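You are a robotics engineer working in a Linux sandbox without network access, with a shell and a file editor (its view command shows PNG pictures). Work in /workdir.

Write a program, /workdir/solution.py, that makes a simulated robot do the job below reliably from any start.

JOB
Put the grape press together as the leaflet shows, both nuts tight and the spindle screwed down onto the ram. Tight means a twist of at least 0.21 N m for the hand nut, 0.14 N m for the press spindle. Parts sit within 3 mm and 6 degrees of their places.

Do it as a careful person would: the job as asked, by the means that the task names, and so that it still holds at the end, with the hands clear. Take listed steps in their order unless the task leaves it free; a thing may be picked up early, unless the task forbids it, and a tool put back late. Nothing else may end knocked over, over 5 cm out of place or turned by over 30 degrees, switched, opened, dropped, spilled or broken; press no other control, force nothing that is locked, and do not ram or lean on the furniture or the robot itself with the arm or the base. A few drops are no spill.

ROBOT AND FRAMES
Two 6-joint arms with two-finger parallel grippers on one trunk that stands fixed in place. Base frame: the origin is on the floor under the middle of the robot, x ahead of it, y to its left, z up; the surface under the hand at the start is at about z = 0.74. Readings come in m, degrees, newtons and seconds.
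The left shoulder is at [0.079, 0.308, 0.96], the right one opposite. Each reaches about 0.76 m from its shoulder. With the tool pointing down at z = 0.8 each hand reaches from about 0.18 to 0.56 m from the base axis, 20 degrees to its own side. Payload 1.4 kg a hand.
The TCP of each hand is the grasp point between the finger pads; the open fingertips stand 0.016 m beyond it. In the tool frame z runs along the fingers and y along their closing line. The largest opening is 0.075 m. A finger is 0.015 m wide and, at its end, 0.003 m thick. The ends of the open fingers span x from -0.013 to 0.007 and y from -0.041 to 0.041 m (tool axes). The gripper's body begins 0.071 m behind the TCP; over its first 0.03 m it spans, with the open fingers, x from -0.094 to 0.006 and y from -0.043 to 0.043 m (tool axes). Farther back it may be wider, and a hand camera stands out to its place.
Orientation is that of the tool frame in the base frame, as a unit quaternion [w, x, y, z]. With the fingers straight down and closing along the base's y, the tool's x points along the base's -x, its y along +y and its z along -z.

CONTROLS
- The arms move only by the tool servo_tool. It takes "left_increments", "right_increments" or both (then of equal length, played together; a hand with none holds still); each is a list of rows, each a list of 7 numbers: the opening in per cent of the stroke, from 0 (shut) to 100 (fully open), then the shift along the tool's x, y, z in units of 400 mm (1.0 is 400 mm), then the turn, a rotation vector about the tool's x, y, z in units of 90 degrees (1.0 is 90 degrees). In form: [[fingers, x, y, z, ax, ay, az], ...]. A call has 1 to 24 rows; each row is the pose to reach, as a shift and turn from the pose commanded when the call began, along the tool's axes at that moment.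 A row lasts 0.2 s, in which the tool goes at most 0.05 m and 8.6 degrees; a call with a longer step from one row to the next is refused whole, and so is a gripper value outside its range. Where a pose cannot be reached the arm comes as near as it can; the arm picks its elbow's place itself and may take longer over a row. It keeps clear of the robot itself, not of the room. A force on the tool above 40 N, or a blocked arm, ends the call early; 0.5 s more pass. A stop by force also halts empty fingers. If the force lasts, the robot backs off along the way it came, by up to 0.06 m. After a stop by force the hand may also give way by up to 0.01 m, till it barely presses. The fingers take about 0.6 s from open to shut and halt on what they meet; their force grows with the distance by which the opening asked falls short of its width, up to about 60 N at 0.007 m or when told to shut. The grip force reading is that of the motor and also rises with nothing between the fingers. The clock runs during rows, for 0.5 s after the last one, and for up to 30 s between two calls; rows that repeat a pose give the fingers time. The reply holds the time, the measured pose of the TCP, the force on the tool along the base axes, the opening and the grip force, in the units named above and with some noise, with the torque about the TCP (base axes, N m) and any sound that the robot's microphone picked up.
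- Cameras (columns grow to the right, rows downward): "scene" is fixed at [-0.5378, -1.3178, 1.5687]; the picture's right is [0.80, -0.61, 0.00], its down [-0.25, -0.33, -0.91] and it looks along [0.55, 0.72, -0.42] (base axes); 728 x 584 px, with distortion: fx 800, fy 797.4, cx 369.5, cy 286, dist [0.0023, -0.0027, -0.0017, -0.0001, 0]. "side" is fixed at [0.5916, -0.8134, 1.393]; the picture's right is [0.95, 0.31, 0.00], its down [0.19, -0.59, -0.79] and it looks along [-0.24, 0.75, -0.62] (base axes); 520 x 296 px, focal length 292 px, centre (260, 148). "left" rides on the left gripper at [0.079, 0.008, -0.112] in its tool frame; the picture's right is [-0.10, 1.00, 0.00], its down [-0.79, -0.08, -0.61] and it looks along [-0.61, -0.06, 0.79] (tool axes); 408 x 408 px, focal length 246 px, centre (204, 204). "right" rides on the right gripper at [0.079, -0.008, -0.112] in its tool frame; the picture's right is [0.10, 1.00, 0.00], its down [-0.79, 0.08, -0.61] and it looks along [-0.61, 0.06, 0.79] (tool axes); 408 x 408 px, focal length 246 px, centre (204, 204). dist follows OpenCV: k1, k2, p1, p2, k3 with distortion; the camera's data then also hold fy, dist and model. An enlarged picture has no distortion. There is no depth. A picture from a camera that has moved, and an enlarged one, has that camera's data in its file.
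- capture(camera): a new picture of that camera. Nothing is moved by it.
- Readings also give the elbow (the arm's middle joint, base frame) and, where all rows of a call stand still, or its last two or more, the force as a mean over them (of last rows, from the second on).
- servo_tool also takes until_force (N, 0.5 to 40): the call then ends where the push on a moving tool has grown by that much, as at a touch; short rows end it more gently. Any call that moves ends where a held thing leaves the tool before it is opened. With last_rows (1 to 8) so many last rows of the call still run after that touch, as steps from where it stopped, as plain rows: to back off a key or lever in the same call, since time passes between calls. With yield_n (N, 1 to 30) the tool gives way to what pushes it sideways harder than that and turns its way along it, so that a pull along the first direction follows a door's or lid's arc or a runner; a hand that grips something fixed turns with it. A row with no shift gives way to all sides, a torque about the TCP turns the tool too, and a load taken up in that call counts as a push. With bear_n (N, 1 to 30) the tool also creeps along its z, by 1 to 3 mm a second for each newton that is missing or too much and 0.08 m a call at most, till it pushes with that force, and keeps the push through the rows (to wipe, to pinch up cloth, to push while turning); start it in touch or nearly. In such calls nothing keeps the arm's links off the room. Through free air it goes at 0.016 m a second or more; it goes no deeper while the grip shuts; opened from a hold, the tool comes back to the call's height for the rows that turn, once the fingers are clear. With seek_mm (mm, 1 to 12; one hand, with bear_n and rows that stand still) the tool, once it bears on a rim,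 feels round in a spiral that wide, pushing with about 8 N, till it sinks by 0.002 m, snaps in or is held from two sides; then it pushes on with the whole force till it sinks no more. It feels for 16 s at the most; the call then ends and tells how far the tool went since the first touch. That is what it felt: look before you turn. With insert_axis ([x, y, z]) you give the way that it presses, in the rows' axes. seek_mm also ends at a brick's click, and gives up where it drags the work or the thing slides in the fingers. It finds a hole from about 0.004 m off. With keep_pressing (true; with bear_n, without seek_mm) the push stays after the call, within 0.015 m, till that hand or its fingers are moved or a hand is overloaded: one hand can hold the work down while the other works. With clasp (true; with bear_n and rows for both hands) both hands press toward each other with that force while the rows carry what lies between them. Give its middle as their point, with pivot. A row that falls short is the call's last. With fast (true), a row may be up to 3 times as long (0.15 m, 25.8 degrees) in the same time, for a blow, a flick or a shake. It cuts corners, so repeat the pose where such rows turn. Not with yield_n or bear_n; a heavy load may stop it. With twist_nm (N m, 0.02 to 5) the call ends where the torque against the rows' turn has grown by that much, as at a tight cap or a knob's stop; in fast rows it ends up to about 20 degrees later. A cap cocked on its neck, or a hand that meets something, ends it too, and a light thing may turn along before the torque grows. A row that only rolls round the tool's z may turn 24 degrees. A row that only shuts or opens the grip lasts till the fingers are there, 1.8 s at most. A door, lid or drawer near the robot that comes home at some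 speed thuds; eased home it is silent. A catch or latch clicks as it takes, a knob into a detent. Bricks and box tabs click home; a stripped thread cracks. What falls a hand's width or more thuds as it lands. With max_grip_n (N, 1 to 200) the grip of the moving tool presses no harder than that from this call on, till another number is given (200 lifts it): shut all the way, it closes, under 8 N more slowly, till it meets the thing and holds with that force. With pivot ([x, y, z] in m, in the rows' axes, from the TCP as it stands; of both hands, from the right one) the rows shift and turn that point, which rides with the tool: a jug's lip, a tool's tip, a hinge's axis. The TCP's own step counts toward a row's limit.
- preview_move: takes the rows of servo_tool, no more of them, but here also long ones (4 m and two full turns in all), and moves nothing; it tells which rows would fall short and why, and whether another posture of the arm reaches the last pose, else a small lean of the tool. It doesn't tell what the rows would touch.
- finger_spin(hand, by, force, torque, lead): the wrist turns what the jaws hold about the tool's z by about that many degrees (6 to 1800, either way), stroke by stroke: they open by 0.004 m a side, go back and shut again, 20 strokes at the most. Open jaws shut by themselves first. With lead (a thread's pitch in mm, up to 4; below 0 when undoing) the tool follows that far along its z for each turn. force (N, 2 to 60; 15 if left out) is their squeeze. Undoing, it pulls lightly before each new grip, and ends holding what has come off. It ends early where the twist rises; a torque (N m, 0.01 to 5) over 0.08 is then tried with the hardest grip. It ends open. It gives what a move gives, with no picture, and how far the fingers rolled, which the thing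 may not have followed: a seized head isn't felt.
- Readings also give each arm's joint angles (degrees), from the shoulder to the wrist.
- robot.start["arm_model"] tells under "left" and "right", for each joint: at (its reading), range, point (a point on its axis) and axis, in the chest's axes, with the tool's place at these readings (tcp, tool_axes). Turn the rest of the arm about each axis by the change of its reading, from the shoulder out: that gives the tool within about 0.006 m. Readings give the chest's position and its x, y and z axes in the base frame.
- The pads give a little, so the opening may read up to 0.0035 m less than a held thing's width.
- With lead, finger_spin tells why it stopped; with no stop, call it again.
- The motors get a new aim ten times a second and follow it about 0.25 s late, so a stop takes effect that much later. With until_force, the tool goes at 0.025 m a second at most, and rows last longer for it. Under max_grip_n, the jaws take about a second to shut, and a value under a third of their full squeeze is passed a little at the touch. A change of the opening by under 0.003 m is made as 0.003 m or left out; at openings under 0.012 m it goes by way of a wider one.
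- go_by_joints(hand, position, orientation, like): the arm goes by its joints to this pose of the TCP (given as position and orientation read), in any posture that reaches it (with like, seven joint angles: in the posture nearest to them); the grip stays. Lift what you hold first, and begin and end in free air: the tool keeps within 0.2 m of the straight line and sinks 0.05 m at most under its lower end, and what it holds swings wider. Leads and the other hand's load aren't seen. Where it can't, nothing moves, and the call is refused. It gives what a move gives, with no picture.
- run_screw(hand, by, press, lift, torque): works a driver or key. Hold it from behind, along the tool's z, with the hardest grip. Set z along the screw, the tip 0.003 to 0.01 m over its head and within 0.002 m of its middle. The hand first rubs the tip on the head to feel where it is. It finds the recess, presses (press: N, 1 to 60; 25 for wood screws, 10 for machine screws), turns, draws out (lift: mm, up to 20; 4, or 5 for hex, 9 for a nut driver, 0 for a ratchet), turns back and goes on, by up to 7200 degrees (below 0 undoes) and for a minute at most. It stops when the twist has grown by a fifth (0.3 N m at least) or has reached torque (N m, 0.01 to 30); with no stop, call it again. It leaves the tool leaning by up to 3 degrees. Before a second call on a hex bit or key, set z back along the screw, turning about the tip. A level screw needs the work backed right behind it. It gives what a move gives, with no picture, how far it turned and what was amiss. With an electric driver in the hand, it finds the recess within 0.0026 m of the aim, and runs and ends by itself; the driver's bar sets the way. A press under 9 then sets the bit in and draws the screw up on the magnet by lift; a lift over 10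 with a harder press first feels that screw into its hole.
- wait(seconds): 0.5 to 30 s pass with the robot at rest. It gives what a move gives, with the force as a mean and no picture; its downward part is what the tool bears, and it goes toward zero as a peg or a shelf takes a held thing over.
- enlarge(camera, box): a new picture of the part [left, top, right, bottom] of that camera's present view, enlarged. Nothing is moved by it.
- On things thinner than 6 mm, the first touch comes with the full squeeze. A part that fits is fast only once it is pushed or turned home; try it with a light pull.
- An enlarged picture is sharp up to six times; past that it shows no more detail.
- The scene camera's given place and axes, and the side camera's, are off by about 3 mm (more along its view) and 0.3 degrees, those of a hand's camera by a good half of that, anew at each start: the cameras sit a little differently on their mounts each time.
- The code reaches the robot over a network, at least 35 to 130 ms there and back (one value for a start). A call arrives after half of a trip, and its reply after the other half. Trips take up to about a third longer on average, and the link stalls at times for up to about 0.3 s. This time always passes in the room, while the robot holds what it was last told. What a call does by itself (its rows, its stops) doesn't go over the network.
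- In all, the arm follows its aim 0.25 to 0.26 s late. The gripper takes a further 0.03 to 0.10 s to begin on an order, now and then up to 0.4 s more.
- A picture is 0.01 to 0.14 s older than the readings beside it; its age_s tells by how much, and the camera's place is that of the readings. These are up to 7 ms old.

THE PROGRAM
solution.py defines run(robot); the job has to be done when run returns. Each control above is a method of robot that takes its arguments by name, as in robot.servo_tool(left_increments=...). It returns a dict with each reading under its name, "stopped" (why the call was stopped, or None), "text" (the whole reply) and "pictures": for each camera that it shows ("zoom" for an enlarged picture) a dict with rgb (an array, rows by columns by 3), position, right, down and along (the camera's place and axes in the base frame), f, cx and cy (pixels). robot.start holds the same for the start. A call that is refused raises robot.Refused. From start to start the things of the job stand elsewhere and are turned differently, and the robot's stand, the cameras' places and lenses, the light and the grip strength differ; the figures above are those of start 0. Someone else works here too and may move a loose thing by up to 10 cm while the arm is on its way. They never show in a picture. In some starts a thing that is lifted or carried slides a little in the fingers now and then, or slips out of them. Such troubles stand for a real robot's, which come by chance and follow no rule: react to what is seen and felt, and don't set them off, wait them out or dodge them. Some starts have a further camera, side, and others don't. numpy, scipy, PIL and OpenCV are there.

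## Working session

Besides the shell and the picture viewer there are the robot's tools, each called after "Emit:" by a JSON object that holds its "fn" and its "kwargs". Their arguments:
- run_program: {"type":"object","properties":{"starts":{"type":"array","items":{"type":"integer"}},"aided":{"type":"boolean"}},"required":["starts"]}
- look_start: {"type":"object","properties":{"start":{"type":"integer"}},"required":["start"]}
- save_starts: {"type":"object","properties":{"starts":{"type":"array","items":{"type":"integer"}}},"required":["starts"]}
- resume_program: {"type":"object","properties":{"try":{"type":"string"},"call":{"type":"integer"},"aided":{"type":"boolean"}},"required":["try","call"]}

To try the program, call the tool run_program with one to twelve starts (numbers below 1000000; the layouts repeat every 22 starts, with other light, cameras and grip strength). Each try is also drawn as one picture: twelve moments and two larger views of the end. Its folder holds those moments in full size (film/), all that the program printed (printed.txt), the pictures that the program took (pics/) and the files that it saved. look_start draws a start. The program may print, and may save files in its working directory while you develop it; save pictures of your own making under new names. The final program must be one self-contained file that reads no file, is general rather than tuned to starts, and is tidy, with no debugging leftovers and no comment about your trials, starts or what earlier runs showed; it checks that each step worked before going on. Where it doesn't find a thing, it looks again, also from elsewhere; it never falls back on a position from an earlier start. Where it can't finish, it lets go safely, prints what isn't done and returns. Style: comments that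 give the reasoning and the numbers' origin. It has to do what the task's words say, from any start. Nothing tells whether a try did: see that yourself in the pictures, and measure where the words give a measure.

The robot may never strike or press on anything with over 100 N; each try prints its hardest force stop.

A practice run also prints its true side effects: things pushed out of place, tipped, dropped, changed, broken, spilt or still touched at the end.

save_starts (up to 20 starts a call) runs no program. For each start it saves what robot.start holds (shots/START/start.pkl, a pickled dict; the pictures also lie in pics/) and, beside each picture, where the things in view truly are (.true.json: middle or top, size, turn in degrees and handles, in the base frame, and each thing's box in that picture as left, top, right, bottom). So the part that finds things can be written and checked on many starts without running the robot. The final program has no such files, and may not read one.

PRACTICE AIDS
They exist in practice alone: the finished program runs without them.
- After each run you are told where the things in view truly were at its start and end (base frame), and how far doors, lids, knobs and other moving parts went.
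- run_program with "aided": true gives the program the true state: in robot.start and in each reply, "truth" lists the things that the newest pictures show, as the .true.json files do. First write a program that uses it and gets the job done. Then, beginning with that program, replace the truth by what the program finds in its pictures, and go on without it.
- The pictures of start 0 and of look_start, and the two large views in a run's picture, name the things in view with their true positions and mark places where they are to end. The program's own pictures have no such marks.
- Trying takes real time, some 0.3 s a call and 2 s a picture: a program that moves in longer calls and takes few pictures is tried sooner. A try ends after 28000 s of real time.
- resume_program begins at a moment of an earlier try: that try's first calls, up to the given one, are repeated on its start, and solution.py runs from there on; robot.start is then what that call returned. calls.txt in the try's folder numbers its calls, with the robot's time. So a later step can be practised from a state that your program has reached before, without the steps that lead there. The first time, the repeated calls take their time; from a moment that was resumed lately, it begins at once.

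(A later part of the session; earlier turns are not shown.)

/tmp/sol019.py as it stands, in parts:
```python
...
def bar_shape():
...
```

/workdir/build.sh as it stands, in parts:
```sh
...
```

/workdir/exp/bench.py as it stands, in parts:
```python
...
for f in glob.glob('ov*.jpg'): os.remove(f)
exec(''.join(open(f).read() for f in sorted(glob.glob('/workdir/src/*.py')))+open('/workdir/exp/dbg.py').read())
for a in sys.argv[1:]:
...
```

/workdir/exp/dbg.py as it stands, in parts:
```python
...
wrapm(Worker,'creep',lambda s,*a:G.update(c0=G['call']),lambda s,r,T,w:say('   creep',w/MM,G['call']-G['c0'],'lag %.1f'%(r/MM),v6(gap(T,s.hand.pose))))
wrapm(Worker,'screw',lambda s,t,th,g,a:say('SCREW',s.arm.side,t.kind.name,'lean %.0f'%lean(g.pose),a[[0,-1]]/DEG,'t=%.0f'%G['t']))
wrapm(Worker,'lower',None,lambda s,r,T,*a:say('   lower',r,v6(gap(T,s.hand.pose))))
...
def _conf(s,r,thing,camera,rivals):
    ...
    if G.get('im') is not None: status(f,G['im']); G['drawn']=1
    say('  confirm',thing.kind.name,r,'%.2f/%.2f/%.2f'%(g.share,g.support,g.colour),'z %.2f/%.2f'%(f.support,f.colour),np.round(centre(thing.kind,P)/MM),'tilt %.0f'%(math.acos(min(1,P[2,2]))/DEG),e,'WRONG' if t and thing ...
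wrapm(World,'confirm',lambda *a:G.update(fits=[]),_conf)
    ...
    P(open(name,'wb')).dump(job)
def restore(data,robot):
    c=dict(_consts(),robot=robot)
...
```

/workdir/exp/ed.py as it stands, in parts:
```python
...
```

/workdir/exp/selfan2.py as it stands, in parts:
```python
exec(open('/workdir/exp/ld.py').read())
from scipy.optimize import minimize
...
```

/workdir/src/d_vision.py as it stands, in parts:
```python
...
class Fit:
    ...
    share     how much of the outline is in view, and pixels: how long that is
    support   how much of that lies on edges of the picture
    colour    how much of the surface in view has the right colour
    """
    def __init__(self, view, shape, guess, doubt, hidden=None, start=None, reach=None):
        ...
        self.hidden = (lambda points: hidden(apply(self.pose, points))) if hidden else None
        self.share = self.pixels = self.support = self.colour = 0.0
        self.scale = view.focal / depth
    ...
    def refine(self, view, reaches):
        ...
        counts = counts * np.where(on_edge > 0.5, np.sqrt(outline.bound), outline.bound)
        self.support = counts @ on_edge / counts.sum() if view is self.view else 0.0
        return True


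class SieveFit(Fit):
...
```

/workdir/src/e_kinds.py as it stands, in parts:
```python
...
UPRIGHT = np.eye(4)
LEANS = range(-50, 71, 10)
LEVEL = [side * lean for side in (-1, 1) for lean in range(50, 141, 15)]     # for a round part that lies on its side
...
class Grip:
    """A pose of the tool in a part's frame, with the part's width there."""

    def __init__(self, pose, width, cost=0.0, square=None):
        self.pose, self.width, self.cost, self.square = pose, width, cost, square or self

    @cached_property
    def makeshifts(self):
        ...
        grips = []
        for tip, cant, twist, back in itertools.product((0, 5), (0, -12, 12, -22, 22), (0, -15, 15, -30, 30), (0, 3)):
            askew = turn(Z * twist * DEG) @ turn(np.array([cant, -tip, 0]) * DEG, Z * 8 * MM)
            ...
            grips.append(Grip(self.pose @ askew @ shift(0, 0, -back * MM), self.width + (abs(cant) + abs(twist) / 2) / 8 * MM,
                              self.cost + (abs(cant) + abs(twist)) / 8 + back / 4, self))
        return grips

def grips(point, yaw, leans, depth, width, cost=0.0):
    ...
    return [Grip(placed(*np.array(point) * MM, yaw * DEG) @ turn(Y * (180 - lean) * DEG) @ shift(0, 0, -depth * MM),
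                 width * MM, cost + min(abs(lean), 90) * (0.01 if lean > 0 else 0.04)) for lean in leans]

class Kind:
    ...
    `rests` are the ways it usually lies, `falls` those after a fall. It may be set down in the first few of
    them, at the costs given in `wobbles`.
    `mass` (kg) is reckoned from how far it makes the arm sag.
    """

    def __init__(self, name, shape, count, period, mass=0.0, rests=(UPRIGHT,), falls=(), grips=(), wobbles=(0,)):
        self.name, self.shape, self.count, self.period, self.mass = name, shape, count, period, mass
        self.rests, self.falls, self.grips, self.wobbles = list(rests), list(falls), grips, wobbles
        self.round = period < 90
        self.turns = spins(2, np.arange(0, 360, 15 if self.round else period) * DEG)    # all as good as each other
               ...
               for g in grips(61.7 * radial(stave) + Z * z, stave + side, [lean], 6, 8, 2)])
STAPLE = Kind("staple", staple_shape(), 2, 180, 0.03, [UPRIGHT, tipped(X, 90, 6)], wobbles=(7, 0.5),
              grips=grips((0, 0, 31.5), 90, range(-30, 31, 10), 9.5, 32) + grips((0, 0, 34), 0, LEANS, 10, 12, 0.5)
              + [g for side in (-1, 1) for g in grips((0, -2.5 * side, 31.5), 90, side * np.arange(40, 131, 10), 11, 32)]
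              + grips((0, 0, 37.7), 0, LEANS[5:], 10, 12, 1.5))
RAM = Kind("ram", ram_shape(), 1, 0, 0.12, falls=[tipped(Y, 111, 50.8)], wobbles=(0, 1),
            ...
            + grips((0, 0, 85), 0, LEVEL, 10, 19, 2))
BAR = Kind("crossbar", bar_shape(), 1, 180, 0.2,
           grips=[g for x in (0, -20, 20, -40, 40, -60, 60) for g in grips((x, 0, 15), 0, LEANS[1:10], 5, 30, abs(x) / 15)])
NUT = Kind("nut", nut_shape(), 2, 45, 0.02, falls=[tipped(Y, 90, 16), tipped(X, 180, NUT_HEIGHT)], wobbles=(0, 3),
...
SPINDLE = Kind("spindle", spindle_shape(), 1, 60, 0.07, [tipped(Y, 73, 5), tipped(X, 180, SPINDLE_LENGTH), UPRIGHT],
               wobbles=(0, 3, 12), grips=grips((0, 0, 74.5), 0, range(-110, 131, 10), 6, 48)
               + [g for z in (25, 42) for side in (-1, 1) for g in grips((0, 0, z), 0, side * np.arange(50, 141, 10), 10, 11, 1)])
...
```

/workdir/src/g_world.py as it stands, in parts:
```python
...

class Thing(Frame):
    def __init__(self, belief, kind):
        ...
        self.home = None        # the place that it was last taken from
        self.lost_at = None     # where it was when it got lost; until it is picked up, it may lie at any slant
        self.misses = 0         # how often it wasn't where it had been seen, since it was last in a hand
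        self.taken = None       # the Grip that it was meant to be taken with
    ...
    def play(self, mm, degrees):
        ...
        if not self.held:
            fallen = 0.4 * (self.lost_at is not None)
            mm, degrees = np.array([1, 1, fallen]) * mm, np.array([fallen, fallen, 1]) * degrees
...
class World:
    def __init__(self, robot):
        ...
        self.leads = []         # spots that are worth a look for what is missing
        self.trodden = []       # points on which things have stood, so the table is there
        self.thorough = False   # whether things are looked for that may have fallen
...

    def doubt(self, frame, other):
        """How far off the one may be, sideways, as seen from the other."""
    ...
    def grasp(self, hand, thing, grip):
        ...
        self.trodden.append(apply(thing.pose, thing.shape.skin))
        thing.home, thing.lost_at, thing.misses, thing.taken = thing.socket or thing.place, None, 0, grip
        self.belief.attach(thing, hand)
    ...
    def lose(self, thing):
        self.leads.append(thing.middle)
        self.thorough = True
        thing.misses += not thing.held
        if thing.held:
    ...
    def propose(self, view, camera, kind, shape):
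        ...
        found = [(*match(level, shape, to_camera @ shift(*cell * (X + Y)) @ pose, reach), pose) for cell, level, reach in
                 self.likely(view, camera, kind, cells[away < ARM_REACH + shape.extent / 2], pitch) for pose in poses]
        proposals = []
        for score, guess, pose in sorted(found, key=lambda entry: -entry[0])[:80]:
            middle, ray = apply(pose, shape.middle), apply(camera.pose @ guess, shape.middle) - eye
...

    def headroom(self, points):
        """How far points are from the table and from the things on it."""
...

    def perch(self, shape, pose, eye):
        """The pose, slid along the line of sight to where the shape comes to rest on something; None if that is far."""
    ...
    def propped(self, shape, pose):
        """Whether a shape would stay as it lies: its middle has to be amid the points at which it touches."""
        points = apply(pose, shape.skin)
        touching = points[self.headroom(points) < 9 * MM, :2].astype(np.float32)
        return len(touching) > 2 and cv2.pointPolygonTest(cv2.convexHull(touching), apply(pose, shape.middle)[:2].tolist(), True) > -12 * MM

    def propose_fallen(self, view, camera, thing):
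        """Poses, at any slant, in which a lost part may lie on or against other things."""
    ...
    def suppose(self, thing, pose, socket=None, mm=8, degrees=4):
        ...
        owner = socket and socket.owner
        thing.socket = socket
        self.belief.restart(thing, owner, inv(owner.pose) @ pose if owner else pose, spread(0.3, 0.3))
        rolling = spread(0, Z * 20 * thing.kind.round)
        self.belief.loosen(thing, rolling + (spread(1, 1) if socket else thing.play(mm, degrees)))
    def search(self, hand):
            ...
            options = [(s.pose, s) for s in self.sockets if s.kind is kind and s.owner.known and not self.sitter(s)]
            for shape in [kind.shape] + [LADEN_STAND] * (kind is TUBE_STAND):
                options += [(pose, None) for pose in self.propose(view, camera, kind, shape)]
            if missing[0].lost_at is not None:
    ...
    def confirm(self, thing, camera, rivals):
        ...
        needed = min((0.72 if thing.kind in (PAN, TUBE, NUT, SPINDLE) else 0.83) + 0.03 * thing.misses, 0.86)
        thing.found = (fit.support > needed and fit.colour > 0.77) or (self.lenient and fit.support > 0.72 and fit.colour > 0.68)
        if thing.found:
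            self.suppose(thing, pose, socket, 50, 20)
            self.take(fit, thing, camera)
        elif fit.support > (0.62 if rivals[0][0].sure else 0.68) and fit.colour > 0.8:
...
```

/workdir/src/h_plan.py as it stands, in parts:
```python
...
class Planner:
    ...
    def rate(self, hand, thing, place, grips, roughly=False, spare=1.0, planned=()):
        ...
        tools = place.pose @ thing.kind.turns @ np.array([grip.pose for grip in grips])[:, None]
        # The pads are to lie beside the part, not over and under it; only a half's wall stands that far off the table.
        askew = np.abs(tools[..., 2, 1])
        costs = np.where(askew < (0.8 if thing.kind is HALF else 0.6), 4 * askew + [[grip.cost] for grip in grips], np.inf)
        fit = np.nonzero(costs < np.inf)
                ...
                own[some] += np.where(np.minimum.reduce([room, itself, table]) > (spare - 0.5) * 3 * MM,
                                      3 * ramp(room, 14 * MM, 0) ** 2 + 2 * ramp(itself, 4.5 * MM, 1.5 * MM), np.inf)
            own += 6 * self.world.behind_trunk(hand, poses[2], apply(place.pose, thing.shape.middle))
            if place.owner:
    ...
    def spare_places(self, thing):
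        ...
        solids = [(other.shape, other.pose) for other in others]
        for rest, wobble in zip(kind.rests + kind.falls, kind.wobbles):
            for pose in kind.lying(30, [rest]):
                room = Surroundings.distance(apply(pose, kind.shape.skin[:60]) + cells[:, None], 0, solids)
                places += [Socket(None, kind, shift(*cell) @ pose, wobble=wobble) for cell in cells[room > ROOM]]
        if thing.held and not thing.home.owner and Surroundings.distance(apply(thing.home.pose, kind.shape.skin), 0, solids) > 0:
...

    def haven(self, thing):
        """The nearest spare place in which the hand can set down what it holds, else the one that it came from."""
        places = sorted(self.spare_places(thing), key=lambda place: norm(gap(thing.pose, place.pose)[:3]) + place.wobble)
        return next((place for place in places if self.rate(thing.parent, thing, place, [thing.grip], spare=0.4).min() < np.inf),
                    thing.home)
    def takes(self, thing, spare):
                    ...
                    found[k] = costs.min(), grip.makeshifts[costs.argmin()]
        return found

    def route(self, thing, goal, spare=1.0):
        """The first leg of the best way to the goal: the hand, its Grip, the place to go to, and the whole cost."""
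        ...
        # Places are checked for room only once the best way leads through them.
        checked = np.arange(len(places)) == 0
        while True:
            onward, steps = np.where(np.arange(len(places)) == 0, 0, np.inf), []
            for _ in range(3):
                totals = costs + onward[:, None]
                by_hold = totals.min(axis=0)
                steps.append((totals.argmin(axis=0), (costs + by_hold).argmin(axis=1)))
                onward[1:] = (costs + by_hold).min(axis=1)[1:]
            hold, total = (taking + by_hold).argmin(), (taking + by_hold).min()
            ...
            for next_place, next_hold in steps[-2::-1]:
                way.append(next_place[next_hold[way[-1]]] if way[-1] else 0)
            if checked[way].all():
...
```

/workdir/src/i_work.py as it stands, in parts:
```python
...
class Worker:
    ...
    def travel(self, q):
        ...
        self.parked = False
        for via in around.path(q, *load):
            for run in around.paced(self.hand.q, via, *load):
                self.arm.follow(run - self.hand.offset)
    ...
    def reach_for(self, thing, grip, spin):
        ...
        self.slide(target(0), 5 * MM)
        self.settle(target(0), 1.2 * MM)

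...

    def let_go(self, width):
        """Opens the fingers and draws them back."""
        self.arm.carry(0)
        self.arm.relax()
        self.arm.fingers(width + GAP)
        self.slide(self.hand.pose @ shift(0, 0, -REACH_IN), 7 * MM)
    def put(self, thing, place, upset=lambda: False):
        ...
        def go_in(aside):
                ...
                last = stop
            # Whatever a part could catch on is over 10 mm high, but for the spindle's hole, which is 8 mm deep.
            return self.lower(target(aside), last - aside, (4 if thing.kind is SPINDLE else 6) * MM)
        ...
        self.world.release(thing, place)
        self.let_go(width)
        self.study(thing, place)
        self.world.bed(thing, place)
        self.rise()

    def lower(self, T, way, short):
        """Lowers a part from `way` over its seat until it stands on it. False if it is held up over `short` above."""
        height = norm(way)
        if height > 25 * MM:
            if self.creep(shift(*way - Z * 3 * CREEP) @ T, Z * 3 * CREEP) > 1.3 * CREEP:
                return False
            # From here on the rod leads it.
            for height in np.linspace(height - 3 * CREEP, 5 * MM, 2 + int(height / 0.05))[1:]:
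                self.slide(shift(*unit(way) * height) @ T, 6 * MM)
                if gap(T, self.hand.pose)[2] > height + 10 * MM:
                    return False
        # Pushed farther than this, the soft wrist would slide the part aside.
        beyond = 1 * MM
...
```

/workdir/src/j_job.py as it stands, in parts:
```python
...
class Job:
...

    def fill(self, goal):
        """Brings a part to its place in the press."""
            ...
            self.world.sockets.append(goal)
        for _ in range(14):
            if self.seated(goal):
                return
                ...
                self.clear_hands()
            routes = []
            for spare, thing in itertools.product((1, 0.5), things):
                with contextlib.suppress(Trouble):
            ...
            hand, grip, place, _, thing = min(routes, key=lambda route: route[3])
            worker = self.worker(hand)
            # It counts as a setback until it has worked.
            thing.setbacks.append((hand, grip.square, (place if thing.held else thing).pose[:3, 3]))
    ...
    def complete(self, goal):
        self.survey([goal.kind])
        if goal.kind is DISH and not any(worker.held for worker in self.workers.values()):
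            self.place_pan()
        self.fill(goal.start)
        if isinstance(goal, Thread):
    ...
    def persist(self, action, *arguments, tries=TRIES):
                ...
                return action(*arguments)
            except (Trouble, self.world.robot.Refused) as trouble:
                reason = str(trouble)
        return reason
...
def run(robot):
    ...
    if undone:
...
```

```bash
cd /workdir; cat > /tmp/e1.py <<'E'
exec(open('/workdir/exp/ed.py').read())
# vision
sub('d','''    support   how much of that lies on edges of the picture
''','''    support   how much of that lies on edges of the picture, and ends: the same for the direction in which it is least
''')
sub('d','self.share = self.pixels = self.support = self.colour = 0.0','self.share = self.pixels = self.support = self.ends = self.colour = 0.0')
sub('d','''if view is self.view else 0.0
''','''if view is self.view else 0.0
        facing = normals.T * counts
        self.ends = np.linalg.eigvals(np.linalg.solve(facing @ normals + 0.01 * np.eye(2), facing * on_edge @ normals)).real.min()
''')
# world
sub('g','''        self.lost_at = None     # where it was when it got lost; until it is picked up, it may lie at any slant
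''','''        self.lost_at = None     # where it was when it got lost, until it is picked up
        self.perched = False    # whether it has fallen on or against something, and so may lie at any slant
''')
sub('g','fallen = 0.4 * (self.lost_at is not None)','fallen = 0.4 * self.perched')
sub('g','thing.home, thing.lost_at, thing.misses, thing.taken = thing.socket or thing.place, None, 0, grip',
 'thing.home, thing.taken = thing.socket or thing.place, grip\n        thing.lost_at, thing.perched, thing.misses = None, False, 0')
sub('g','''    def doubt(self, frame, other):''','''    def loose(self, but=()):
        """The parts that lie about."""
        return [thing for thing in self.known(but) if thing.kind.mass and thing.parent is None]

    def doubt(self, frame, other):''')
cut('g','    def headroom(self','    def perch(','''    def headroom(self, points, table=TABLE):
        """How far points are from the table and from the things on it."""
        return np.min([points[..., 2] - table] + [thing.shape.distance(apply(inv(thing.pose), points))
                                                  for thing in self.known() if not thing.held], axis=0)

    def leans(self, shape, pose):
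        """Whether a shape touches anything but the table."""
        return self.headroom(apply(pose, shape.skin), 0).min() < touch(shape)

''')
cut('g','        points = apply(pose, shape.skin)\n        touching','    def propose_fallen','''        points, middle = apply(pose, shape.skin), apply(pose, shape.middle)
        touching = points[self.headroom(points) < touch(shape), :2].astype(np.float32)
        return (len(touching) > 2 and (self.lenient or self.leans(shape, pose))
                and cv2.pointPolygonTest(cv2.convexHull(touching), middle[:2].tolist(), True) > -1.3 * touch(shape))

''')
sub('g','''class Thing(Frame):''','''def touch(shape):
    """How near a fallen part has to seem to something to count as touching it."""
    return np.clip(shape.radius / 4, 5 * MM, 9 * MM)


class Thing(Frame):''')
sub('g','''        thing.socket = socket
        self.belief.restart''','''        thing.socket = socket
        thing.perched = thing.lost_at is not None and not socket and (self.lenient or self.leans(thing.shape, pose))
        self.belief.restart''')
sub('g','''                 self.likely(view, camera, kind, cells[away < ARM_REACH + shape.extent / 2], pitch) for pose in poses]
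''','''                 self.likely(view, camera, kind, cells[away < ARM_REACH + shape.extent / 2], pitch) for pose in poses
                 if kind is not LEAFLET or unit(eye - cell) @ pose[:3, 2] > 0.25]      # edge on, its drawing is just a line
''')
sub('g','''            for shape in [kind.shape] + [LADEN_STAND] * (kind is TUBE_STAND):
''','''            if kind is TUBE and not self.thorough:
                self.leads += [pose[:3, 3] for pose, _ in options[:1]]
            for shape in [kind.shape] * (kind is not TUBE or self.thorough) + [LADEN_STAND] * (kind is TUBE_STAND):
''')
sub('g','''        thing.found = (fit.support > needed and fit.colour > 0.77) or (self.lenient and fit.support > 0.72 and fit.colour > 0.68)
''','''        thing.found = (fit.support > needed and fit.colour > 0.77) or (self.lenient and fit.support > 0.72 and fit.colour > 0.68)
        # Any grey strut has a tube's sides, but not its ends.
        thing.found &= thing.kind is not TUBE or bool(socket) or fit.ends > 0.45
''')
# kinds
sub('e','''    """A pose of the tool in a part's frame, with the part's width there."""

    def __init__(self, pose, width, cost=0.0, square=None):
        self.pose, self.width, self.cost, self.square = pose, width, cost, square or self
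''','''    """A pose of the tool in a part's frame, with the part's width there. The fingertips go `bite` mm past the spot."""

    def __init__(self, pose, width, cost=0.0, square=None, bite=0):
        self.pose, self.width, self.cost, self.square, self.bite = pose, width, cost, square or self, bite
''')
sub('e','self.cost + (abs(cant) + abs(twist)) / 8 + back / 4, self))','self.cost + (abs(cant) + abs(twist)) / 8 + back / 4 + 4 * ramp(self.bite - back, 3, 0), self))')
sub('e','width * MM, cost + min(abs(lean), 90) * (0.01 if lean > 0 else 0.04)) for lean in leans]','width * MM, cost + min(abs(lean), 90) * (0.01 if lean > 0 else 0.04), bite=FINGER[0, 0] - depth) for lean in leans]')
sub('e','''    them, at the costs given in `wobbles`.
''','''    them, at the costs given in `wobbles`. Set down in one of the `slants`, it falls over the right way up.
''')
sub('e','grips=(), wobbles=(0,)):','grips=(), wobbles=(0,), slants=()):')
sub('e','''        self.rests, self.falls, self.grips, self.wobbles = list(rests), list(falls), grips, wobbles
''','''        self.rests, self.falls, self.grips = list(rests), list(falls), grips
        self.layings = [*zip(self.rests + self.falls, wobbles), *((slant, TOPPLES) for slant in slants)]
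''')
sub('e','''LEANS = range''','''TOPPLES = 30        # the wobble of a pose that is sure to fall over
LEANS = range''')
sub('e','''[UPRIGHT, tipped(X, 90, 6)], wobbles=(7, 0.5),
              grips=''','''[UPRIGHT, tipped(X, 90, 6)],
              [tipped(X, 180, 37.9), tipped(Y, 90, 15.9)], wobbles=(10, 0.5),
              grips=''')
sub('e','''              + grips((0, 0, 37.7), 0, LEANS[5:], 10, 12, 1.5))''','''              + [g for side in (-1, 1) for g in grips((0, -2.5 * side, 28), 90, side * np.array([130, 140, 150]), 11, 32, 1)]
              + grips((0, 0, 37.7), 0, LEANS[5:], 10, 12, 1.5))''')
sub('e','''BAR = Kind("crossbar", bar_shape(), 1, 180, 0.2,
           grips=[g for x in (0, -20, 20, -40, 40, -60, 60) for g in grips((x, 0, 15), 0, LEANS[1:10], 5, 30, abs(x) / 15)])''',
'''BAR = Kind("crossbar", bar_shape(), 1, 180, 0.2, falls=[tipped(X, 90, 15)], slants=[tipped(X, 42, 10)],
           grips=[g for x in (0, -20, 20, -40, 40, -60, 60) for g in grips((x, 0, 15), 0, LEANS[1:10], 5, 30, abs(x) / 15)]
           + [Grip(tipped(X, -90, 0) @ g.pose, g.width, g.cost, bite=g.bite)        # for when it lies on its side
              for x in (0, -30, 30) for g in grips((x, -11, 8), 0, LEANS[3:10], 9, 22, abs(x) / 15)])''')
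# planner
sub('h','only a half\'s wall stands that far off the table.','only the large parts stand far enough off the table for more.')
sub('h','(0.8 if thing.kind is HALF else 0.6)','(0.8 if thing.kind in (HALF, BAR) else 0.6)')
sub('h','for rest, wobble in zip(kind.rests + kind.falls, kind.wobbles):','for rest, wobble in kind.layings:')
cut('h','    def haven(self','        return next((place','''    def haven(self, thing, shunned=()):
        """The nearest spare place, away from the `shunned` things, where the hand can set down what it holds; else its home."""
        def cost(place):
            near = sum(ramp(norm((place.pose[:3, 3] - other.middle)[:2]) - other.shape.radius, 0.16, 0.08) for other in shunned)
            return norm(gap(thing.pose, place.pose)[:3]) + place.wobble + near / 2

        places = sorted(self.spare_places(thing), key=cost)
''')
cut('h','        return found\n','    def route(','''        # A part that lies on top of it would be lifted along and fall.
        lifted = apply(thing.pose, thing.shape.skin) + np.array([5, 12, 22])[:, None, None] * MM * Z
        pinned = Surroundings.distance(lifted, 0, [(other.shape, other.pose) for other in self.world.loose([thing])]).min() < -1 * MM
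        return [(cost + 10 * pinned, grip) for cost, grip in found]

    def easiest(self, thing):
        """The cost, the hand and the Grip of the best way to take a thing."""
        holds = zip(self.takes(thing, 1), itertools.product(self.world.hands, thing.kind.grips))
        return min(((cost, hand, grip) for (cost, grip), (hand, _) in holds), key=lambda take: take[0])

    def blocker(self, thing):
        """A loose part that makes this one so hard to take that it is better moved first, or None."""
        best, least = None, min(self.easiest(thing)[0], 25)
        for other in self.world.loose([thing]) if least > 2 * REGRIP else ():
            if norm(other.middle - thing.middle) < 0.12 + other.shape.radius + thing.shape.radius:
                other.found = False
                cost = self.easiest(thing)[0] + REGRIP
                other.found = True
                if cost < least and (cost := cost + self.easiest(other)[0] / 2) < least:
                    best, least = other, cost
        return best

''')
sub('h','''        checked = np.arange(len(places)) == 0
        while True:
            onward, steps = np.where(np.arange(len(places)) == 0, 0, np.inf), []''','''        checked = np.arange(len(places)) == 0
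        # Once a part has fallen over, the way is planned afresh.
        last = checked | [place.wobble == TOPPLES for place in places]
        while True:
            onward, steps = np.where(last, 0, np.inf), []''')
sub('h','onward[1:] = (costs + by_hold).min(axis=1)[1:]','onward = np.where(last, 0, (costs + by_hold).min(axis=1))')
sub('h','way.append(next_place[next_hold[way[-1]]] if way[-1] else 0)','way.append(way[-1] if last[way[-1]] else next_place[next_hold[way[-1]]])')
# worker
cut('i','        for via in around.path(q','            for run in','''        try:
            way = around.path(q, *load)
        except Trouble:
            if around.clearance(self.hand.q[None], *load)[0] < ROOM / 2:
                # Hemmed in, the hand can only go up; the next try starts from there.
                self.slide(shift(0, 0, 30 * MM) @ self.hand.pose, 5 * MM)
            raise
        for via in way:
''')
sub('i','''        self.let_go(width)
        self.study(thing, place)
        self.world.bed(thing, place)
        self.rise()
''','''        self.let_go(width)
        if place.wobble == TOPPLES:
            self.world.lose(thing)
        else:
            self.study(thing, place)
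            self.world.bed(thing, place)
        self.rise()

    def abandon(self):
        """Lowers what the hand holds onto whatever is under it, and lets go."""
        thing, width = self.held, self.held.grip.width
        height = max(apply(thing.pose, thing.shape.skin)[:, 2].min() - TABLE, 0) + CREEP
        with contextlib.suppress(Trouble):
            self.creep(shift(0, 0, -height) @ self.hand.pose, Z * height)
        self.world.lose(thing)
        self.let_go(width)
''')
# job
cut('j','''            routes = []
            for spare''','''            worker = self.worker(hand)
            # It counts''','''            route = self.best_route(things, goal)
            thing = route[0] if route else next(iter(things), None)
            if thing and not thing.held and (blocker := self.planner.blocker(thing)):
                self.move_aside(blocker, thing)
                continue
            if not route:
                # It is set down, or looked at afresh: it may not lie as it seemed to.
                if thing and thing.held:
                    self.clear_hands()
                elif thing:
                    self.world.lose(thing)
                raise Trouble(f"no {goal.kind.name} can be brought to its place")
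            _, hand, grip, place = route
''')
sub('j','''    def fill(self, goal):''','''    def best_route(self, things, goal):
        """The part that is easiest to bring to the goal, with the hand, Grip and place of its first leg; or None."""
        for spare in (1, 0.5):
            routes = []
            for thing in things:
                with contextlib.suppress(Trouble):
                    routes.append((thing, *self.planner.route(thing, goal, spare)))
            if routes:
                return min(routes, key=lambda route: route[-1])[:-1]
        return None

    def move_aside(self, thing, wanted):
        """Takes a loose part out of the way of one that is wanted."""
        _, hand, grip = self.planner.easiest(thing)
        worker = self.worker(hand)
        # Should it end up on the same spot, moving it again costs more.
        thing.setbacks.append((hand, grip.square, thing.pose[:3, 3]))
        worker.pick(thing, grip)
        worker.put(thing, self.planner.haven(thing, [wanted, self.world.one(PAN)]))

    def fill(self, goal):''')
sub('j','''        for _ in range(14):
            if self.seated(goal):''','''        for _ in range(TRIES):
            if self.seated(goal):''')
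sub('j','''            except (Trouble, self.world.robot.Refused) as trouble:
''','''            # A picture may also leave a fit without a solution.
            except (Trouble, self.world.robot.Refused, ArithmeticError, ValueError, cv2.error) as trouble:
''')
sub('j','''    job.persist(job.clear_hands, tries=3)
    undone''','''    if job.persist(job.clear_hands, tries=3):
        for worker in job.workers.values():
            if worker.held:
                job.persist(worker.abandon, tries=1)
        job.persist(job.clear_hands, tries=3)
    undone''')
E
python3 /tmp/e1.py && sed -n '/def fill/,/def best_tug/p' src/j_job.py
```

```text
    def fill(self, goal):
        """Brings a part to its place in the press."""
        if goal not in self.world.sockets:
            self.world.sockets.append(goal)
        for _ in range(TRIES):
            if self.seated(goal):
                return
            sitter = self.world.sitter(goal)
            loose = [thing for thing in self.world.all(goal.kind) if thing.known and thing.root is not goal.owner.root]
            things = [sitter] if sitter else [thing for thing in loose if thing.held] or loose
            if any(thing.held and thing not in things for thing in self.world.things):
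                self.clear_hands()
            route = self.best_route(things, goal)
            thing = route[0] if route else next(iter(things), None)
            if thing and not thing.held and (blocker := self.planner.blocker(thing)):
                self.move_aside(blocker, thing)
                continue
            if not route:
                # It is set down, or looked at afresh: it may not lie as it seemed to.
                if thing and thing.held:
                    self.clear_hands()
                elif thing:
                    self.world.lose(thing)
                raise Trouble(f"no {goal.kind.name} can be brought to its place")
            _, hand, grip, place = route
            worker = self.worker(hand)
            # It counts as a setback until it has worked.
            thing.setbacks.append((hand, grip.square, (place if thing.held else thing).pose[:3, 3]))
            if thing.held:
                worker.put(thing, place, self.upset)
                self.puts[place] += 1
            else:
                worker.pick(thing, grip)
            thing.setbacks.pop()
        raise Trouble(f"the {goal.kind.name} doesn't stay in its place")

    def best_tug(self):
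```

```bash
cd /workdir; export OMP_NUM_THREADS=1 OPENBLAS_NUM_THREADS=1; cat > /tmp/e1.py <<'E'
exec(open('/workdir/exp/ed.py').read())
sub('g','''        self.trodden = []  ''','''        self.strays = []        # the kinds of the things that have got lost, until they have been looked for
        self.trodden = []  ''')
sub('g','''        self.leads.append(thing.middle)
        self.thorough = True''','''        self.leads.append(thing.middle)
        self.strays.append(thing.kind)
        self.thorough = True''')
sub('j','''        self.survey([goal.kind])
        if goal.kind is DISH and not any(worker.held for worker in self.workers.values()):
            self.place_pan()
''','''        if not any(worker.held for worker in self.workers.values()):
            # Whatever has got lost could be in the arms' way.
            strays, self.world.strays = self.world.strays, []
            self.survey([goal.kind, *strays])
            if goal.kind is DISH:
                self.place_pan()
''')
sub('/workdir/exp/dbg.py','def restore(data,robot):','Thing.perched=False; World.strays=[]; Grip.bite=5\ndef restore(data,robot):')
sub('/workdir/exp/dbg.py',"'z %.2f/%.2f'%(f.support,f.colour)","'z %.2f/%.2f e%.2f'%(f.support,f.colour,f.ends)")
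sub('/workdir/exp/dbg.py',"EV=[]","wrapm(Job,'move_aside',lambda s,t,w:say('PICK ASIDE',t.kind.name,'for',w.kind.name))\nEV=[]")
E
python3 /tmp/e1.py; cat >> /tmp/q.py <<'E'
t0=time.time(); b=pl.blocker(th); print('blocker',b and b.kind.name,time.time()-t0, pl.easiest(th)[0], b and pl.easiest(b)[0])
if b:
    b.found=False; print(pl.easiest(th)[0]); print(pl.route(th,[s for s in job.steps[2] if not w.sitter(s)][0])[3])
job,L=load('034_start36',280); G['job']=job
E
(python3 /tmp/q.py | tail -4) & (timeout 500 python3 exp/t_fall.py STAPLE 1,2,3 3 1 3 9; timeout 200 python3 exp/t_fall.py BAR 1 4 1 3 9) ; wait
```

```text
 [ 0.1 -1.   0.   0.1]
 [ 0.   0.   1.   0.8]
 [ 0.   0.   0.   1. ]]
blocker None 2.6409852504730225 9.421713568154416 None
1 148s 19 18 18 | 30* 31* FAIL(459,-75,y-134) | 16* 21 29 |
3 83s 25* FAIL(629,149,y-117 take) 40* | FAIL(617,86,y20 take) FAIL(622,185,y-7) FAIL(671,208,y-12) | FAIL(625,182,y-49 take) 28 20 |
9 64s 10 22 11 | FAIL(603,-97,y-65 take) FAIL(630,-77,y-144) 18* | 18* FAIL(443,131,y50 take) 12 |
1 1s 20 21 19 19 |
3 1s 20 19 20 19 |
9 3s 20 19 23 21 |
```

```bash
cd /workdir; python3 exp/calls.py 034_start5 right 280 288 110; echo; python3 exp/calls.py 034_start5 right 339 345 110; for r in runs/02[5-9]_* runs/03*; do [ -f $r/say.txt ] || continue; awk -v r=$(basename $r) '/PUT .* staple None/{p=1;c=$1;next} p&&/ lower /{p=2;next} p==2&&/(PICK|LOSE)/{print r,c,$2,$3,$4,$6,$7,$8,$9;p=3;next} p==3&&/study/{print "      ",$NF;p=0}' $r/say.txt; done | paste - - | cut -c1-120
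```

```text
280 servo [423.3 -60.5 787.2] [ 0.3  0.8 -0.2] [35.4 42.6 90.3 38.9 18.3 63.6] 30.9 
283 go_by [421.8 -61.4 783.3] [-2.6 -1.8  0.7] [35.4 43.1 90.4 38.8 18.3 63.5] 30.9 
284 go_by [423.7 -60.6 783.1] [-0.6 -1.4 -0.3] [35.4 43.2 90.2 38.5 18.5 63.8] 30.9 
285 go_by [425.2 -60.5 783.4] [ 0.7  0.7 -0.2] [35.2 43.1 90.3 38.  18.4 63.8] 30.9 
286 servo [425.  -60.3 783.3] [0.1 0.4 0.5] [35.3 43.1 90.4 38.  18.4 63.8] 42.9 
287 servo [416.3 -56.  811.2] [ 0.6  0.1 -0.7] [36.4 39.3 90.  42.5 18.5 65.3] 42.9 

340 go_by [ 427.9 -167.5  781.3] [1.1 0.4 0.6] [ 22.5  36.9 102.   38.3  20.9  81.6] 31.2 
341 go_by [ 427.8 -167.1  778.8] [ 0.6 -0.3  4.2] [ 22.6  37.1 102.2  37.8  21.   81.7] 31.2 
342 go_by [ 428.2 -168.1  779.1] [-0.1  0.8  0.6] [ 22.4  37.1 102.1  37.9  20.9  81.7] 31.2 
343 servo [ 428.3 -168.2  779.1] [-0.5 -0.4 -0.2] [ 22.4  37.2 102.1  37.9  20.9  81.6] 43.2 
344 servo [ 423.8 -160.2  810.3] [-0.4 -0.8 -1. ] [ 23.8  33.2 100.5  43.7  21.   83.5] 43.2 
025_start9 [288] LOSE staple [397.1 759.6]   	       -0.1)
025_start9 [326] PICK right staple [ 326.4 -170.8 746.5]	       tilt90
026_start8 [360] PICK right staple [ 463.9 -318.8 759.5]	       tilt0
028_start16 [303] LOSE staple [ -442.7 758.3]  	       -0.1)
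028_start17 [563] PICK left staple [324.4 459.6 757.8] cost	       tilt0
028_start17 [1069] LOSE staple [ -119.6 760.7]  	       0.1)
034_start2 [427] PICK left staple [396. 74.9 758.5] cost	       tilt0
034_start5 [272] PICK left staple [428.8 -64.8 757.4] cost	       tilt90
034_start5 [329] PICK left staple [ 430.8 -170.3 759.1]	       tilt0
```

```bash
cd /workdir; export OMP_NUM_THREADS=1 OPENBLAS_NUM_THREADS=1; cat > /tmp/q.py <<'E'
exec(open('/workdir/exp/ld.py').read())
job,L=load('034_start2',511); G['job']=job; w=job.world; pl=job.planner
th=[t for t in w.all(STAPLE) if not t.socket][0]
print('yaw',yaw_of(th.pose)/DEG)
def why(hand,g):
    for S in th.kind.turns:
        T=th.place.pose@S@g.pose; q=hand.arm.joints(np.array([T@shift(0,0,-b) for b in (0,.013,.032)]+[shift(0,0,.025)@T])); sl=slack(q-hand.offset).min()/DEG
        if sl<-3: continue
        ar=Surroundings(w,hand,[th]); c,r=ar.balls(q,g.width+GAP); o=[]
        for t in w.known():
            d=t.shape.distance(apply(inv(t.pose),c[:3] if t is th else c))-r
            if d.min()<.008: o.append('%s %.0f b%d'%(t.kind.name[-6:],d.min()/MM,d.min(axis=0).argmin()-FINGERS))
        print(hand.arm.side,th.kind.grips.index(g.square),'w%.0f'%(g.width/MM),'lean %.0f'%lean(T),'slack %.0f'%sl,'elb %.0f'%(q[0,2]/DEG),o,'tab %.0f'%((c[0,:,2]-r).min()/MM-740))
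for hand in w.hands:
    for g in th.kind.grips: why(hand,g)
E
python3 /tmp/q.py
```

```text
yaw 117.14839875070582
right 31 w32 lean 50 slack 19 elb 46 ['holder -6 b24', 'nut 8 b-96', 'staple 7 b-45'] tab 24
right 32 w32 lean 60 slack 39 elb 65 ['holder -26 b24', 'staple 7 b-94'] tab 6
right 33 w32 lean 70 slack 45 elb 75 ['holder -30 b24', 'staple 7 b-92'] tab -21
right 34 w32 lean 80 slack 26 elb 80 ['holder -24 b22', 'staple 7 b-94'] tab -47
right 35 w32 lean 90 slack 9 elb 79 ['holder -22 b19', 'pindle -11 b33', 'nut 6 b-71', 'staple 7 b-96'] tab -71
```

```bash
cd /workdir; export OMP_NUM_THREADS=1 OPENBLAS_NUM_THREADS=1; cat > /tmp/e1.py <<'E'
exec(open('/workdir/exp/ed.py').read())
cut('e','        for tip, cant, twist, back','        return grips','''        for tip, cant, twist, back in itertools.product((0, 5), (0, -12, 12, -22, 22), (0, -15, 15, -30, 30), (0, 2.5, 5)):
            askew = turn(Z * twist * DEG) @ turn(np.array([cant, -tip, 0]) * DEG, Z * 8 * MM)
            # Canted, one of the fingers falls short.
            bite = self.bite - back - abs(cant) * DEG * self.width / MM / 4
            grips.append(Grip(self.pose @ askew @ shift(0, 0, -back * MM), self.width + (abs(cant) + abs(twist) / 2) / 8 * MM,
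                              self.cost + (abs(cant) + abs(twist)) / 8 + back / 4 + 4 * ramp(bite, 3.5, -1), self, bite))
''')
sub('h','''3 * ramp(room, 14 * MM, 0) ** 2 + 2 * ramp(itself, 4.5 * MM, 1.5 * MM), np.inf)''',
'''3 * ramp(room, 14 * MM, 0) ** 2 + 2 * ramp(itself, 4.5 * MM, 1.5 * MM)
                                      + 1.5 * ramp(table, 2.5 * MM, 0), np.inf)''')
sub('h','places += [Socket(None, kind, shift(*cell) @ pose, wobble=wobble) for cell','places += [Socket(None, kind, shift(*cell) @ pose, stops, wobble=wobble) for cell')
sub('h','''        for rest, wobble in kind.layings:
''','''        for rest, wobble in kind.layings:
            stops = (0, 25, 6), (0, 6, 1 if wobble == TOTTERS else 2.5)
''')
sub('e','''TOPPLES = 30        # the wobble of a pose that is sure to fall over
''','''TOTTERS, TOPPLES = 9, 30    # the wobbles of a pose that may fall over, and of one that is sure to
''')
sub('e','wobbles=(10, 0.5)','wobbles=(TOTTERS, 0.5)')
sub('e','wobbles=(0, 3, 12)','wobbles=(0, 3, TOTTERS)')
sub('i','self.settle(target(0), 1.2 * MM)','self.settle(target(0), (1.2 if grip.bite > 7 else 0.8) * MM)')
sub('i','''    def let_go(self, width):
        """Opens the fingers and draws them back."""
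        self.arm.carry(0)
        self.arm.relax()
''','''    def let_go(self, width, touching=True):
        """Opens the fingers and draws them back."""
        self.arm.carry(0)
        if touching:
            self.arm.relax()
''')
sub('i','''            # Whatever a part could catch on''','''            if place.wobble == TOTTERS:
                # Once on its small foot, it would tip with the least move of the hand. So it is let go just above the table.
                return self.creep(target(Z * 1.5 * MM), last - Z * 1.5 * MM) < CREEP
            # Whatever a part could catch on''')
sub('i','''        self.let_go(width)
        if place.wobble == TOPPLES''','''        self.let_go(width, place.wobble != TOTTERS)
        if place.wobble == TOPPLES''')
E
python3 /tmp/e1.py; cat > /tmp/q.py <<'E'
exec(open('/workdir/exp/ld.py').read())
job,L=load('034_start2',511); G['job']=job; w=job.world; pl=job.planner
th=[t for t in w.all(STAPLE) if not t.socket][0]
hand,g,place,c=pl.route(th,[s for s in job.steps[2] if not w.sitter(s)][0]); print(STAPLE.grips.index(g.square),v6(step_to(g.square.pose,g.pose)),c,g.bite,pl.easiest(th)[0],pl.blocker(th))
E
python3 /tmp/q.py & timeout 570 python3 exp/t_plan.py 0 1 2 5 6 7; wait
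```

```text
31 (0.0 -0.0 -2.5|-0.0 0.0 30.0) 13.764526068264837 2.5 9.35418584324111 None
0 9s DIS:l0/3.0 HAL:l40/2.2 HAL:l40/2.3 STA:r40/2.8 STA:r20/2.6 RAM:r30/0.7 TUB:l30/0.8 TUB:l40/2.8 CRO:l30/0.9 NUT:l50/1.2 [l20,150] NUT:r20/0.6 [r30,135] SPI:r70/3.1 [l40,120] 
1 7s DIS:l0/2.8 HAL:l20/2.1 HAL:l0/1.3 STA:l40/2.3 STA:r40/2.7 RAM:l0/0.1 TUB:l30/0.8 TUB:l30/0.8 CRO:r0/3.1>l20 NUT:r40/1.3 [l10,180] NUT:l50/1.4 [l0,180] SPI:r50/2.6 [l20,150] 
2 26s DIS:l0/2.8 HAL:l40/3.3 HAL:l40/5.1>l10 STA:r60/27.1r>r40>l20 STA:r46m/14.0 RAM:l30/0.6 TUB:l50/3.0 TUB:l30/0.8 CRO:l30/0.7 NUT:l50/2.4 [l50,90] NUT:r50/2.3 [l10,180] SPI:r60/3.2 [l40,120] 
5 41s DIS:l0/3.8 HAL:l40/7.4>l40 HAL:l60/10.8 STA:l50/4.8 STA:r50/11.3r>l60 RAM:l40/0.9 TUB:l40/1.0 TUB:l50/3.2 CRO:FAIL NUT:l50/1.9 [l50,135] NUT:r50/1.3 [r70,105] SPI:r-20/5.5_>l40 [l50,120] 
6 24s DIS:l0/3.1 HAL:l30/5.4>l20 HAL:l40/2.2 STA:r0/13.5>l40 STA:r20/13.1>l0 RAM:l10/0.2 TUB:l30/0.8 TUB:l30/0.8 CRO:l20/0.7 NUT:l20/0.6 [l30,135] NUT:l40/0.9 [l10,180] SPI:r70/3.2 [l30,135] 
7 11s DIS:l0/2.8 HAL:l0/1.1 HAL:l0/0.9 STA:r0/1.2 STA:r20/7.8 RAM:r20/0.4 TUB:l30/0.8 TUB:l20/0.8 CRO:r20/0.6 NUT:r30/1.0 [l10,180] NUT:r0/0.1 [l0,180] SPI:r90/4.4 [l20,165] 
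```

```bash
cd /workdir; export OMP_NUM_THREADS=1 OPENBLAS_NUM_THREADS=1; (timeout 570 python3 exp/t_plan.py 3 4 8 9 10 11 12 > /tmp/p1.txt &  timeout 570 python3 exp/t_plan.py 13 14 15 16 17 18 19 > /tmp/p2.txt; wait); cat /tmp/p1.txt /tmp/p2.txt
```

```text
3 18s DIS:l0/3.5 HAL:l30/6.5>l20 HAL:l40/7.4>l20 STA:l30/3.2 STA:r40/2.6 RAM:l40/0.8 TUB:l30/0.8 TUB:l40/2.8 CRO:l30/1.3 NUT:l20/0.4 [l20,135] NUT:r40/0.9 [l40,120] SPI:r120/10.2_>l50 [l40,120] 
4 10s DIS:l0/2.8 HAL:l20/2.1 HAL:l40/5.6>r0 STA:l20/2.0 STA:l20/2.6 RAM:r10/0.2 TUB:l30/0.8 TUB:l30/0.8 CRO:r10/0.3 NUT:l50/1.2 [l10,180] NUT:r30/0.8 [r0,180] SPI:r50/5.2 [l30,135] 
8 12s DIS:l0/3.0 HAL:l40/2.1 HAL:l10/2.0 STA:l40/3.7 STA:r50/3.7 RAM:l10/0.2 TUB:l30/0.8 TUB:l30/0.8 CRO:l20/0.7 NUT:l-20/1.7 [l10,180] NUT:r40/0.9 [l30,150] SPI:r60/2.6 [l30,120] 
9 25s DIS:l0/2.8 HAL:l40/2.2 HAL:l40/4.4>l0 STA:l10/1.6 STA:r30/11.8r>l40 RAM:l30/0.6 TUB:l40/2.8 TUB:l30/0.8 CRO:l10/0.2 NUT:l30/0.8 [l40,120] NUT:l50/1.0 [l0,180] SPI:l95m/9.8 [l30,135] 
10 23s DIS:l0/2.8 HAL:l40/2.2 HAL:l0/1.3 STA:r30/2.8 STA:r30/3.7 RAM:r20/0.6 TUB:l30/2.3 TUB:l30/0.8 CRO:l25m/5.3 NUT:r40/0.9 [l30,120] NUT:r-10/2.3 [l0,180] SPI:r80/5.5 [l20,150] 
11 11s DIS:l0/2.8 HAL:l10/2.3 HAL:l20/1.9 STA:r40/2.7 STA:r20/3.3 RAM:r30/0.6 TUB:l30/1.2 TUB:l30/0.8 CRO:l20/2.0 NUT:r20/0.6 [l20,135] NUT:l50/1.2 [l0,180] SPI:r40/1.0 [l20,150] 
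12 20s DIS:l0/2.8 HAL:l0/1.8 HAL:l0/1.6 STA:l40/2.2 STA:l30/2.2 RAM:r40/0.8 TUB:l30/0.8 TUB:l30/0.8 CRO:r0m/11.2>l10 NUT:l30/0.7 [l20,120] NUT:l-30/3.3 [l0,180] SPI:r40/4.1 [l20,135] 
13 12s DIS:l0/2.8 HAL:l40/2.1 HAL:l0/1.6 STA:r10/1.6 STA:r40/2.3 RAM:r20/0.5 TUB:l40/2.5 TUB:l20/0.8 CRO:r20/0.7 NUT:l30/1.1 [l50,120] NUT:r10/0.2 [r10,180] SPI:r-30/8.1_>r40 [l50,135] 
14 14s DIS:l0/2.9 HAL:l40/5.9>r40 HAL:l40/5.8>r0 STA:r10/1.7 STA:r0/1.2 RAM:r10/0.2 TUB:l50/3.2 TUB:l30/0.8 CRO:r10/0.2 NUT:r40/1.5 [r40,135] NUT:r50/1.1 [r0,180] SPI:l-20/7.6_>r40 [r20,120] 
15 9s DIS:l0/2.8 HAL:l0/0.8 HAL:l30/4.2>l0 STA:l0/1.2 STA:l20/2.1 RAM:l0/0.0 TUB:l20/0.8 TUB:FAIL CRO:l0/0.0 NUT:l0/0.4 [l0,180] NUT:r50/1.0 [l-20,180] SPI:l50/2.4 [l10,180] 
16 25s DIS:l0/2.8 HAL:l40/2.3 HAL:l0/0.8 STA:r40/3.4 STA:r0/8.8r>r10 RAM:l40/0.8 TUB:l50/3.5 TUB:l30/0.8 CRO:r46m/6.7 NUT:r50/3.0 [l50,105] NUT:r30/1.0 [l10,180] SPI:r40/1.0 [l40,120] 
17 26s DIS:l0/2.8 HAL:l0/2.9 HAL:l0/1.2 STA:l40/2.4 STA:l-15m/4.9 RAM:l20/0.5 TUB:l20/0.8 TUB:l30/0.8 CRO:r40/2.5 NUT:r20/0.6 [l10,180] NUT:r50/3.2 [l0,180] SPI:r40/1.1 [l20,150] 
18 7s DIS:l0/2.8 HAL:l40/2.1 HAL:l10/1.6 STA:r-10/2.3 STA:r40/2.6 RAM:r20/0.5 TUB:l30/0.9 TUB:l30/0.8 CRO:r40/2.3 NUT:l50/1.5 [l40,135] NUT:r10/0.2 [l10,180] SPI:r40/1.0 [l30,135] 
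19 29s DIS:l0/3.0 HAL:l40/2.3 HAL:l40/7.7>l40 STA:r40/2.5 STA:r20/2.6 RAM:r30/0.6 TUB:l30/0.8 TUB:l50/3.3 CRO:r30/1.1 NUT:r40/1.7 [l30,135] NUT:r20/0.6 [r20,135] SPI:r54m/11.0 [r50,120] 
```

```bash
cd /workdir; export OMP_NUM_THREADS=1 OPENBLAS_NUM_THREADS=1; cat > /tmp/q.py <<'E'
exec(open('/workdir/exp/ld.py').read())
job,L=load('034_start2',511); G['job']=job; w=job.world; pl=job.planner
th=[t for t in w.all(STAPLE) if not t.socket][0]
def why(hand,g,tag=''):
    for S in th.kind.turns:
        T=th.place.pose@S@g.pose; q=hand.arm.joints(np.array([T@shift(0,0,-b) for b in (0,.013,.032)]+[shift(0,0,.025)@T])); sl=slack(q-hand.offset).min()/DEG
        if sl<-3: continue
        ar=Surroundings(w,hand,[th]); c,r=ar.balls(q,g.width+GAP); o=[]
        for t in w.known():
            d=t.shape.distance(apply(inv(t.pose),c[:3] if t is th else c))-r
            if d.min()<.012: o.append('%s %.0f b%d'%(t.kind.name[-6:],d.min()/MM,d.min(axis=0).argmin()-FINGERS))
        print(tag,'w%.0f'%(g.width/MM),'lean %.0f'%lean(T),'slack %.0f'%sl,'elb %.0f'%(q[0,2]/DEG),o,'tab %.0f'%((c[0,:,2]-r).min()/MM-740), '%.1f'%pl.rate(hand,th,th.place,[g],spare=.6).min())
h=w.hands[1]; print(h.offset/DEG)
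for l in (42,44,46,48):
  for y,z,d in ((-2.5,31.5,11),(0,33,9),(-2,34,8)):
    why(h,grips((0,y,z),90,[l],d,32)[0],(y,z,d))
E
python3 /tmp/q.py
```

```text
[-1.3  1.3 -0.8  2.6 -1.6  1.4]
(-2.5, 31.5, 11) w32 lean 46 slack 2 elb 30 ['holder 5 b24', 'nut 7 b-96', 'staple 7 b-45'] tab 24 4.8
(-2.5, 31.5, 11) w32 lean 48 slack 12 elb 39 ['holder -1 b24', 'nut 7 b-96', 'staple 7 b-48'] tab 24 inf
(0, 33, 9) w32 lean 48 slack 7 elb 35 ['holder -1 b24', 'nut 10 b-96', 'staple 7 b-43'] tab 24 inf
(-2, 34, 8) w32 lean 48 slack 9 elb 36 ['holder -0 b24', 'nut 9 b-96', 'staple 7 b-39'] tab 25 inf
```

```bash
cd /workdir; export OMP_NUM_THREADS=1 OPENBLAS_NUM_THREADS=1; cat > /tmp/e1.py <<'E'
exec(open('/workdir/exp/ed.py').read())
sub('e','''        for tip, cant, twist, back in itertools.product((0, 5), (0, -12, 12, -22, 22), (0, -15, 15, -30, 30), (0, 2.5, 5)):
''','''        # At the end of the arm's reach, a degree of lean decides.
        angles = [(tip, 0, 0) for tip in range(1, 10)] + list(itertools.product((0, 5), (0, -12, 12, -22, 22), (0, -15, 15, -30, 30)))
        for (tip, cant, twist), back in itertools.product(angles, (0, 2.5, 5)):
''')
E
python3 /tmp/e1.py; cat > /tmp/q.py <<'E'
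exec(open('/workdir/exp/ld.py').read())
job,L=load('034_start2',511); G['job']=job; w=job.world; pl=job.planner
th=[t for t in w.all(STAPLE) if not t.socket][0]
hand,g,place,c=pl.route(th,[s for s in job.steps[2] if not w.sitter(s)][0]); print(STAPLE.grips.index(g.square),v6(step_to(g.square.pose,g.pose)),c,g.bite,pl.easiest(th)[0],pl.blocker(th))
E
python3 /tmp/q.py; python3 exp/mkdrop.py 6:crossbar; ./build.sh exp/dbg.py exp/drop.py
```

```text
31 (0.0 -0.0 -2.5|-0.0 0.0 30.0) 13.764526068264837 2.5 5.1417745067359135 None
{(0.24, 0.49, 1.02, 0.28, -0.43, 0.96): ['crossbar']}
```

```bash
cd /workdir; export OMP_NUM_THREADS=1 OPENBLAS_NUM_THREADS=1; sed -i 's/for tip in range(1, 10)\]/for tip in range(-5, 5)]/' src/e_kinds.py; python3 /tmp/q.py; cat > /tmp/e1.py <<'E'
exec(open('/workdir/exp/ed.py').read())
# dev only: roll the bar before letting it fall, so that it lands on its side
s=open('/workdir/exp/mkdrop.py').read()
print(s.count('DROPPED'))
E
./build.sh exp/dbg.py exp/drop.py; python3 -c "import ast;ast.parse(open('/workdir/solution.py').read())"
```

```text
31 (-0.4 0.0 0.0|-0.0 3.0 -0.0) 7.686125407511131 5.0 5.266768060869952 None
```

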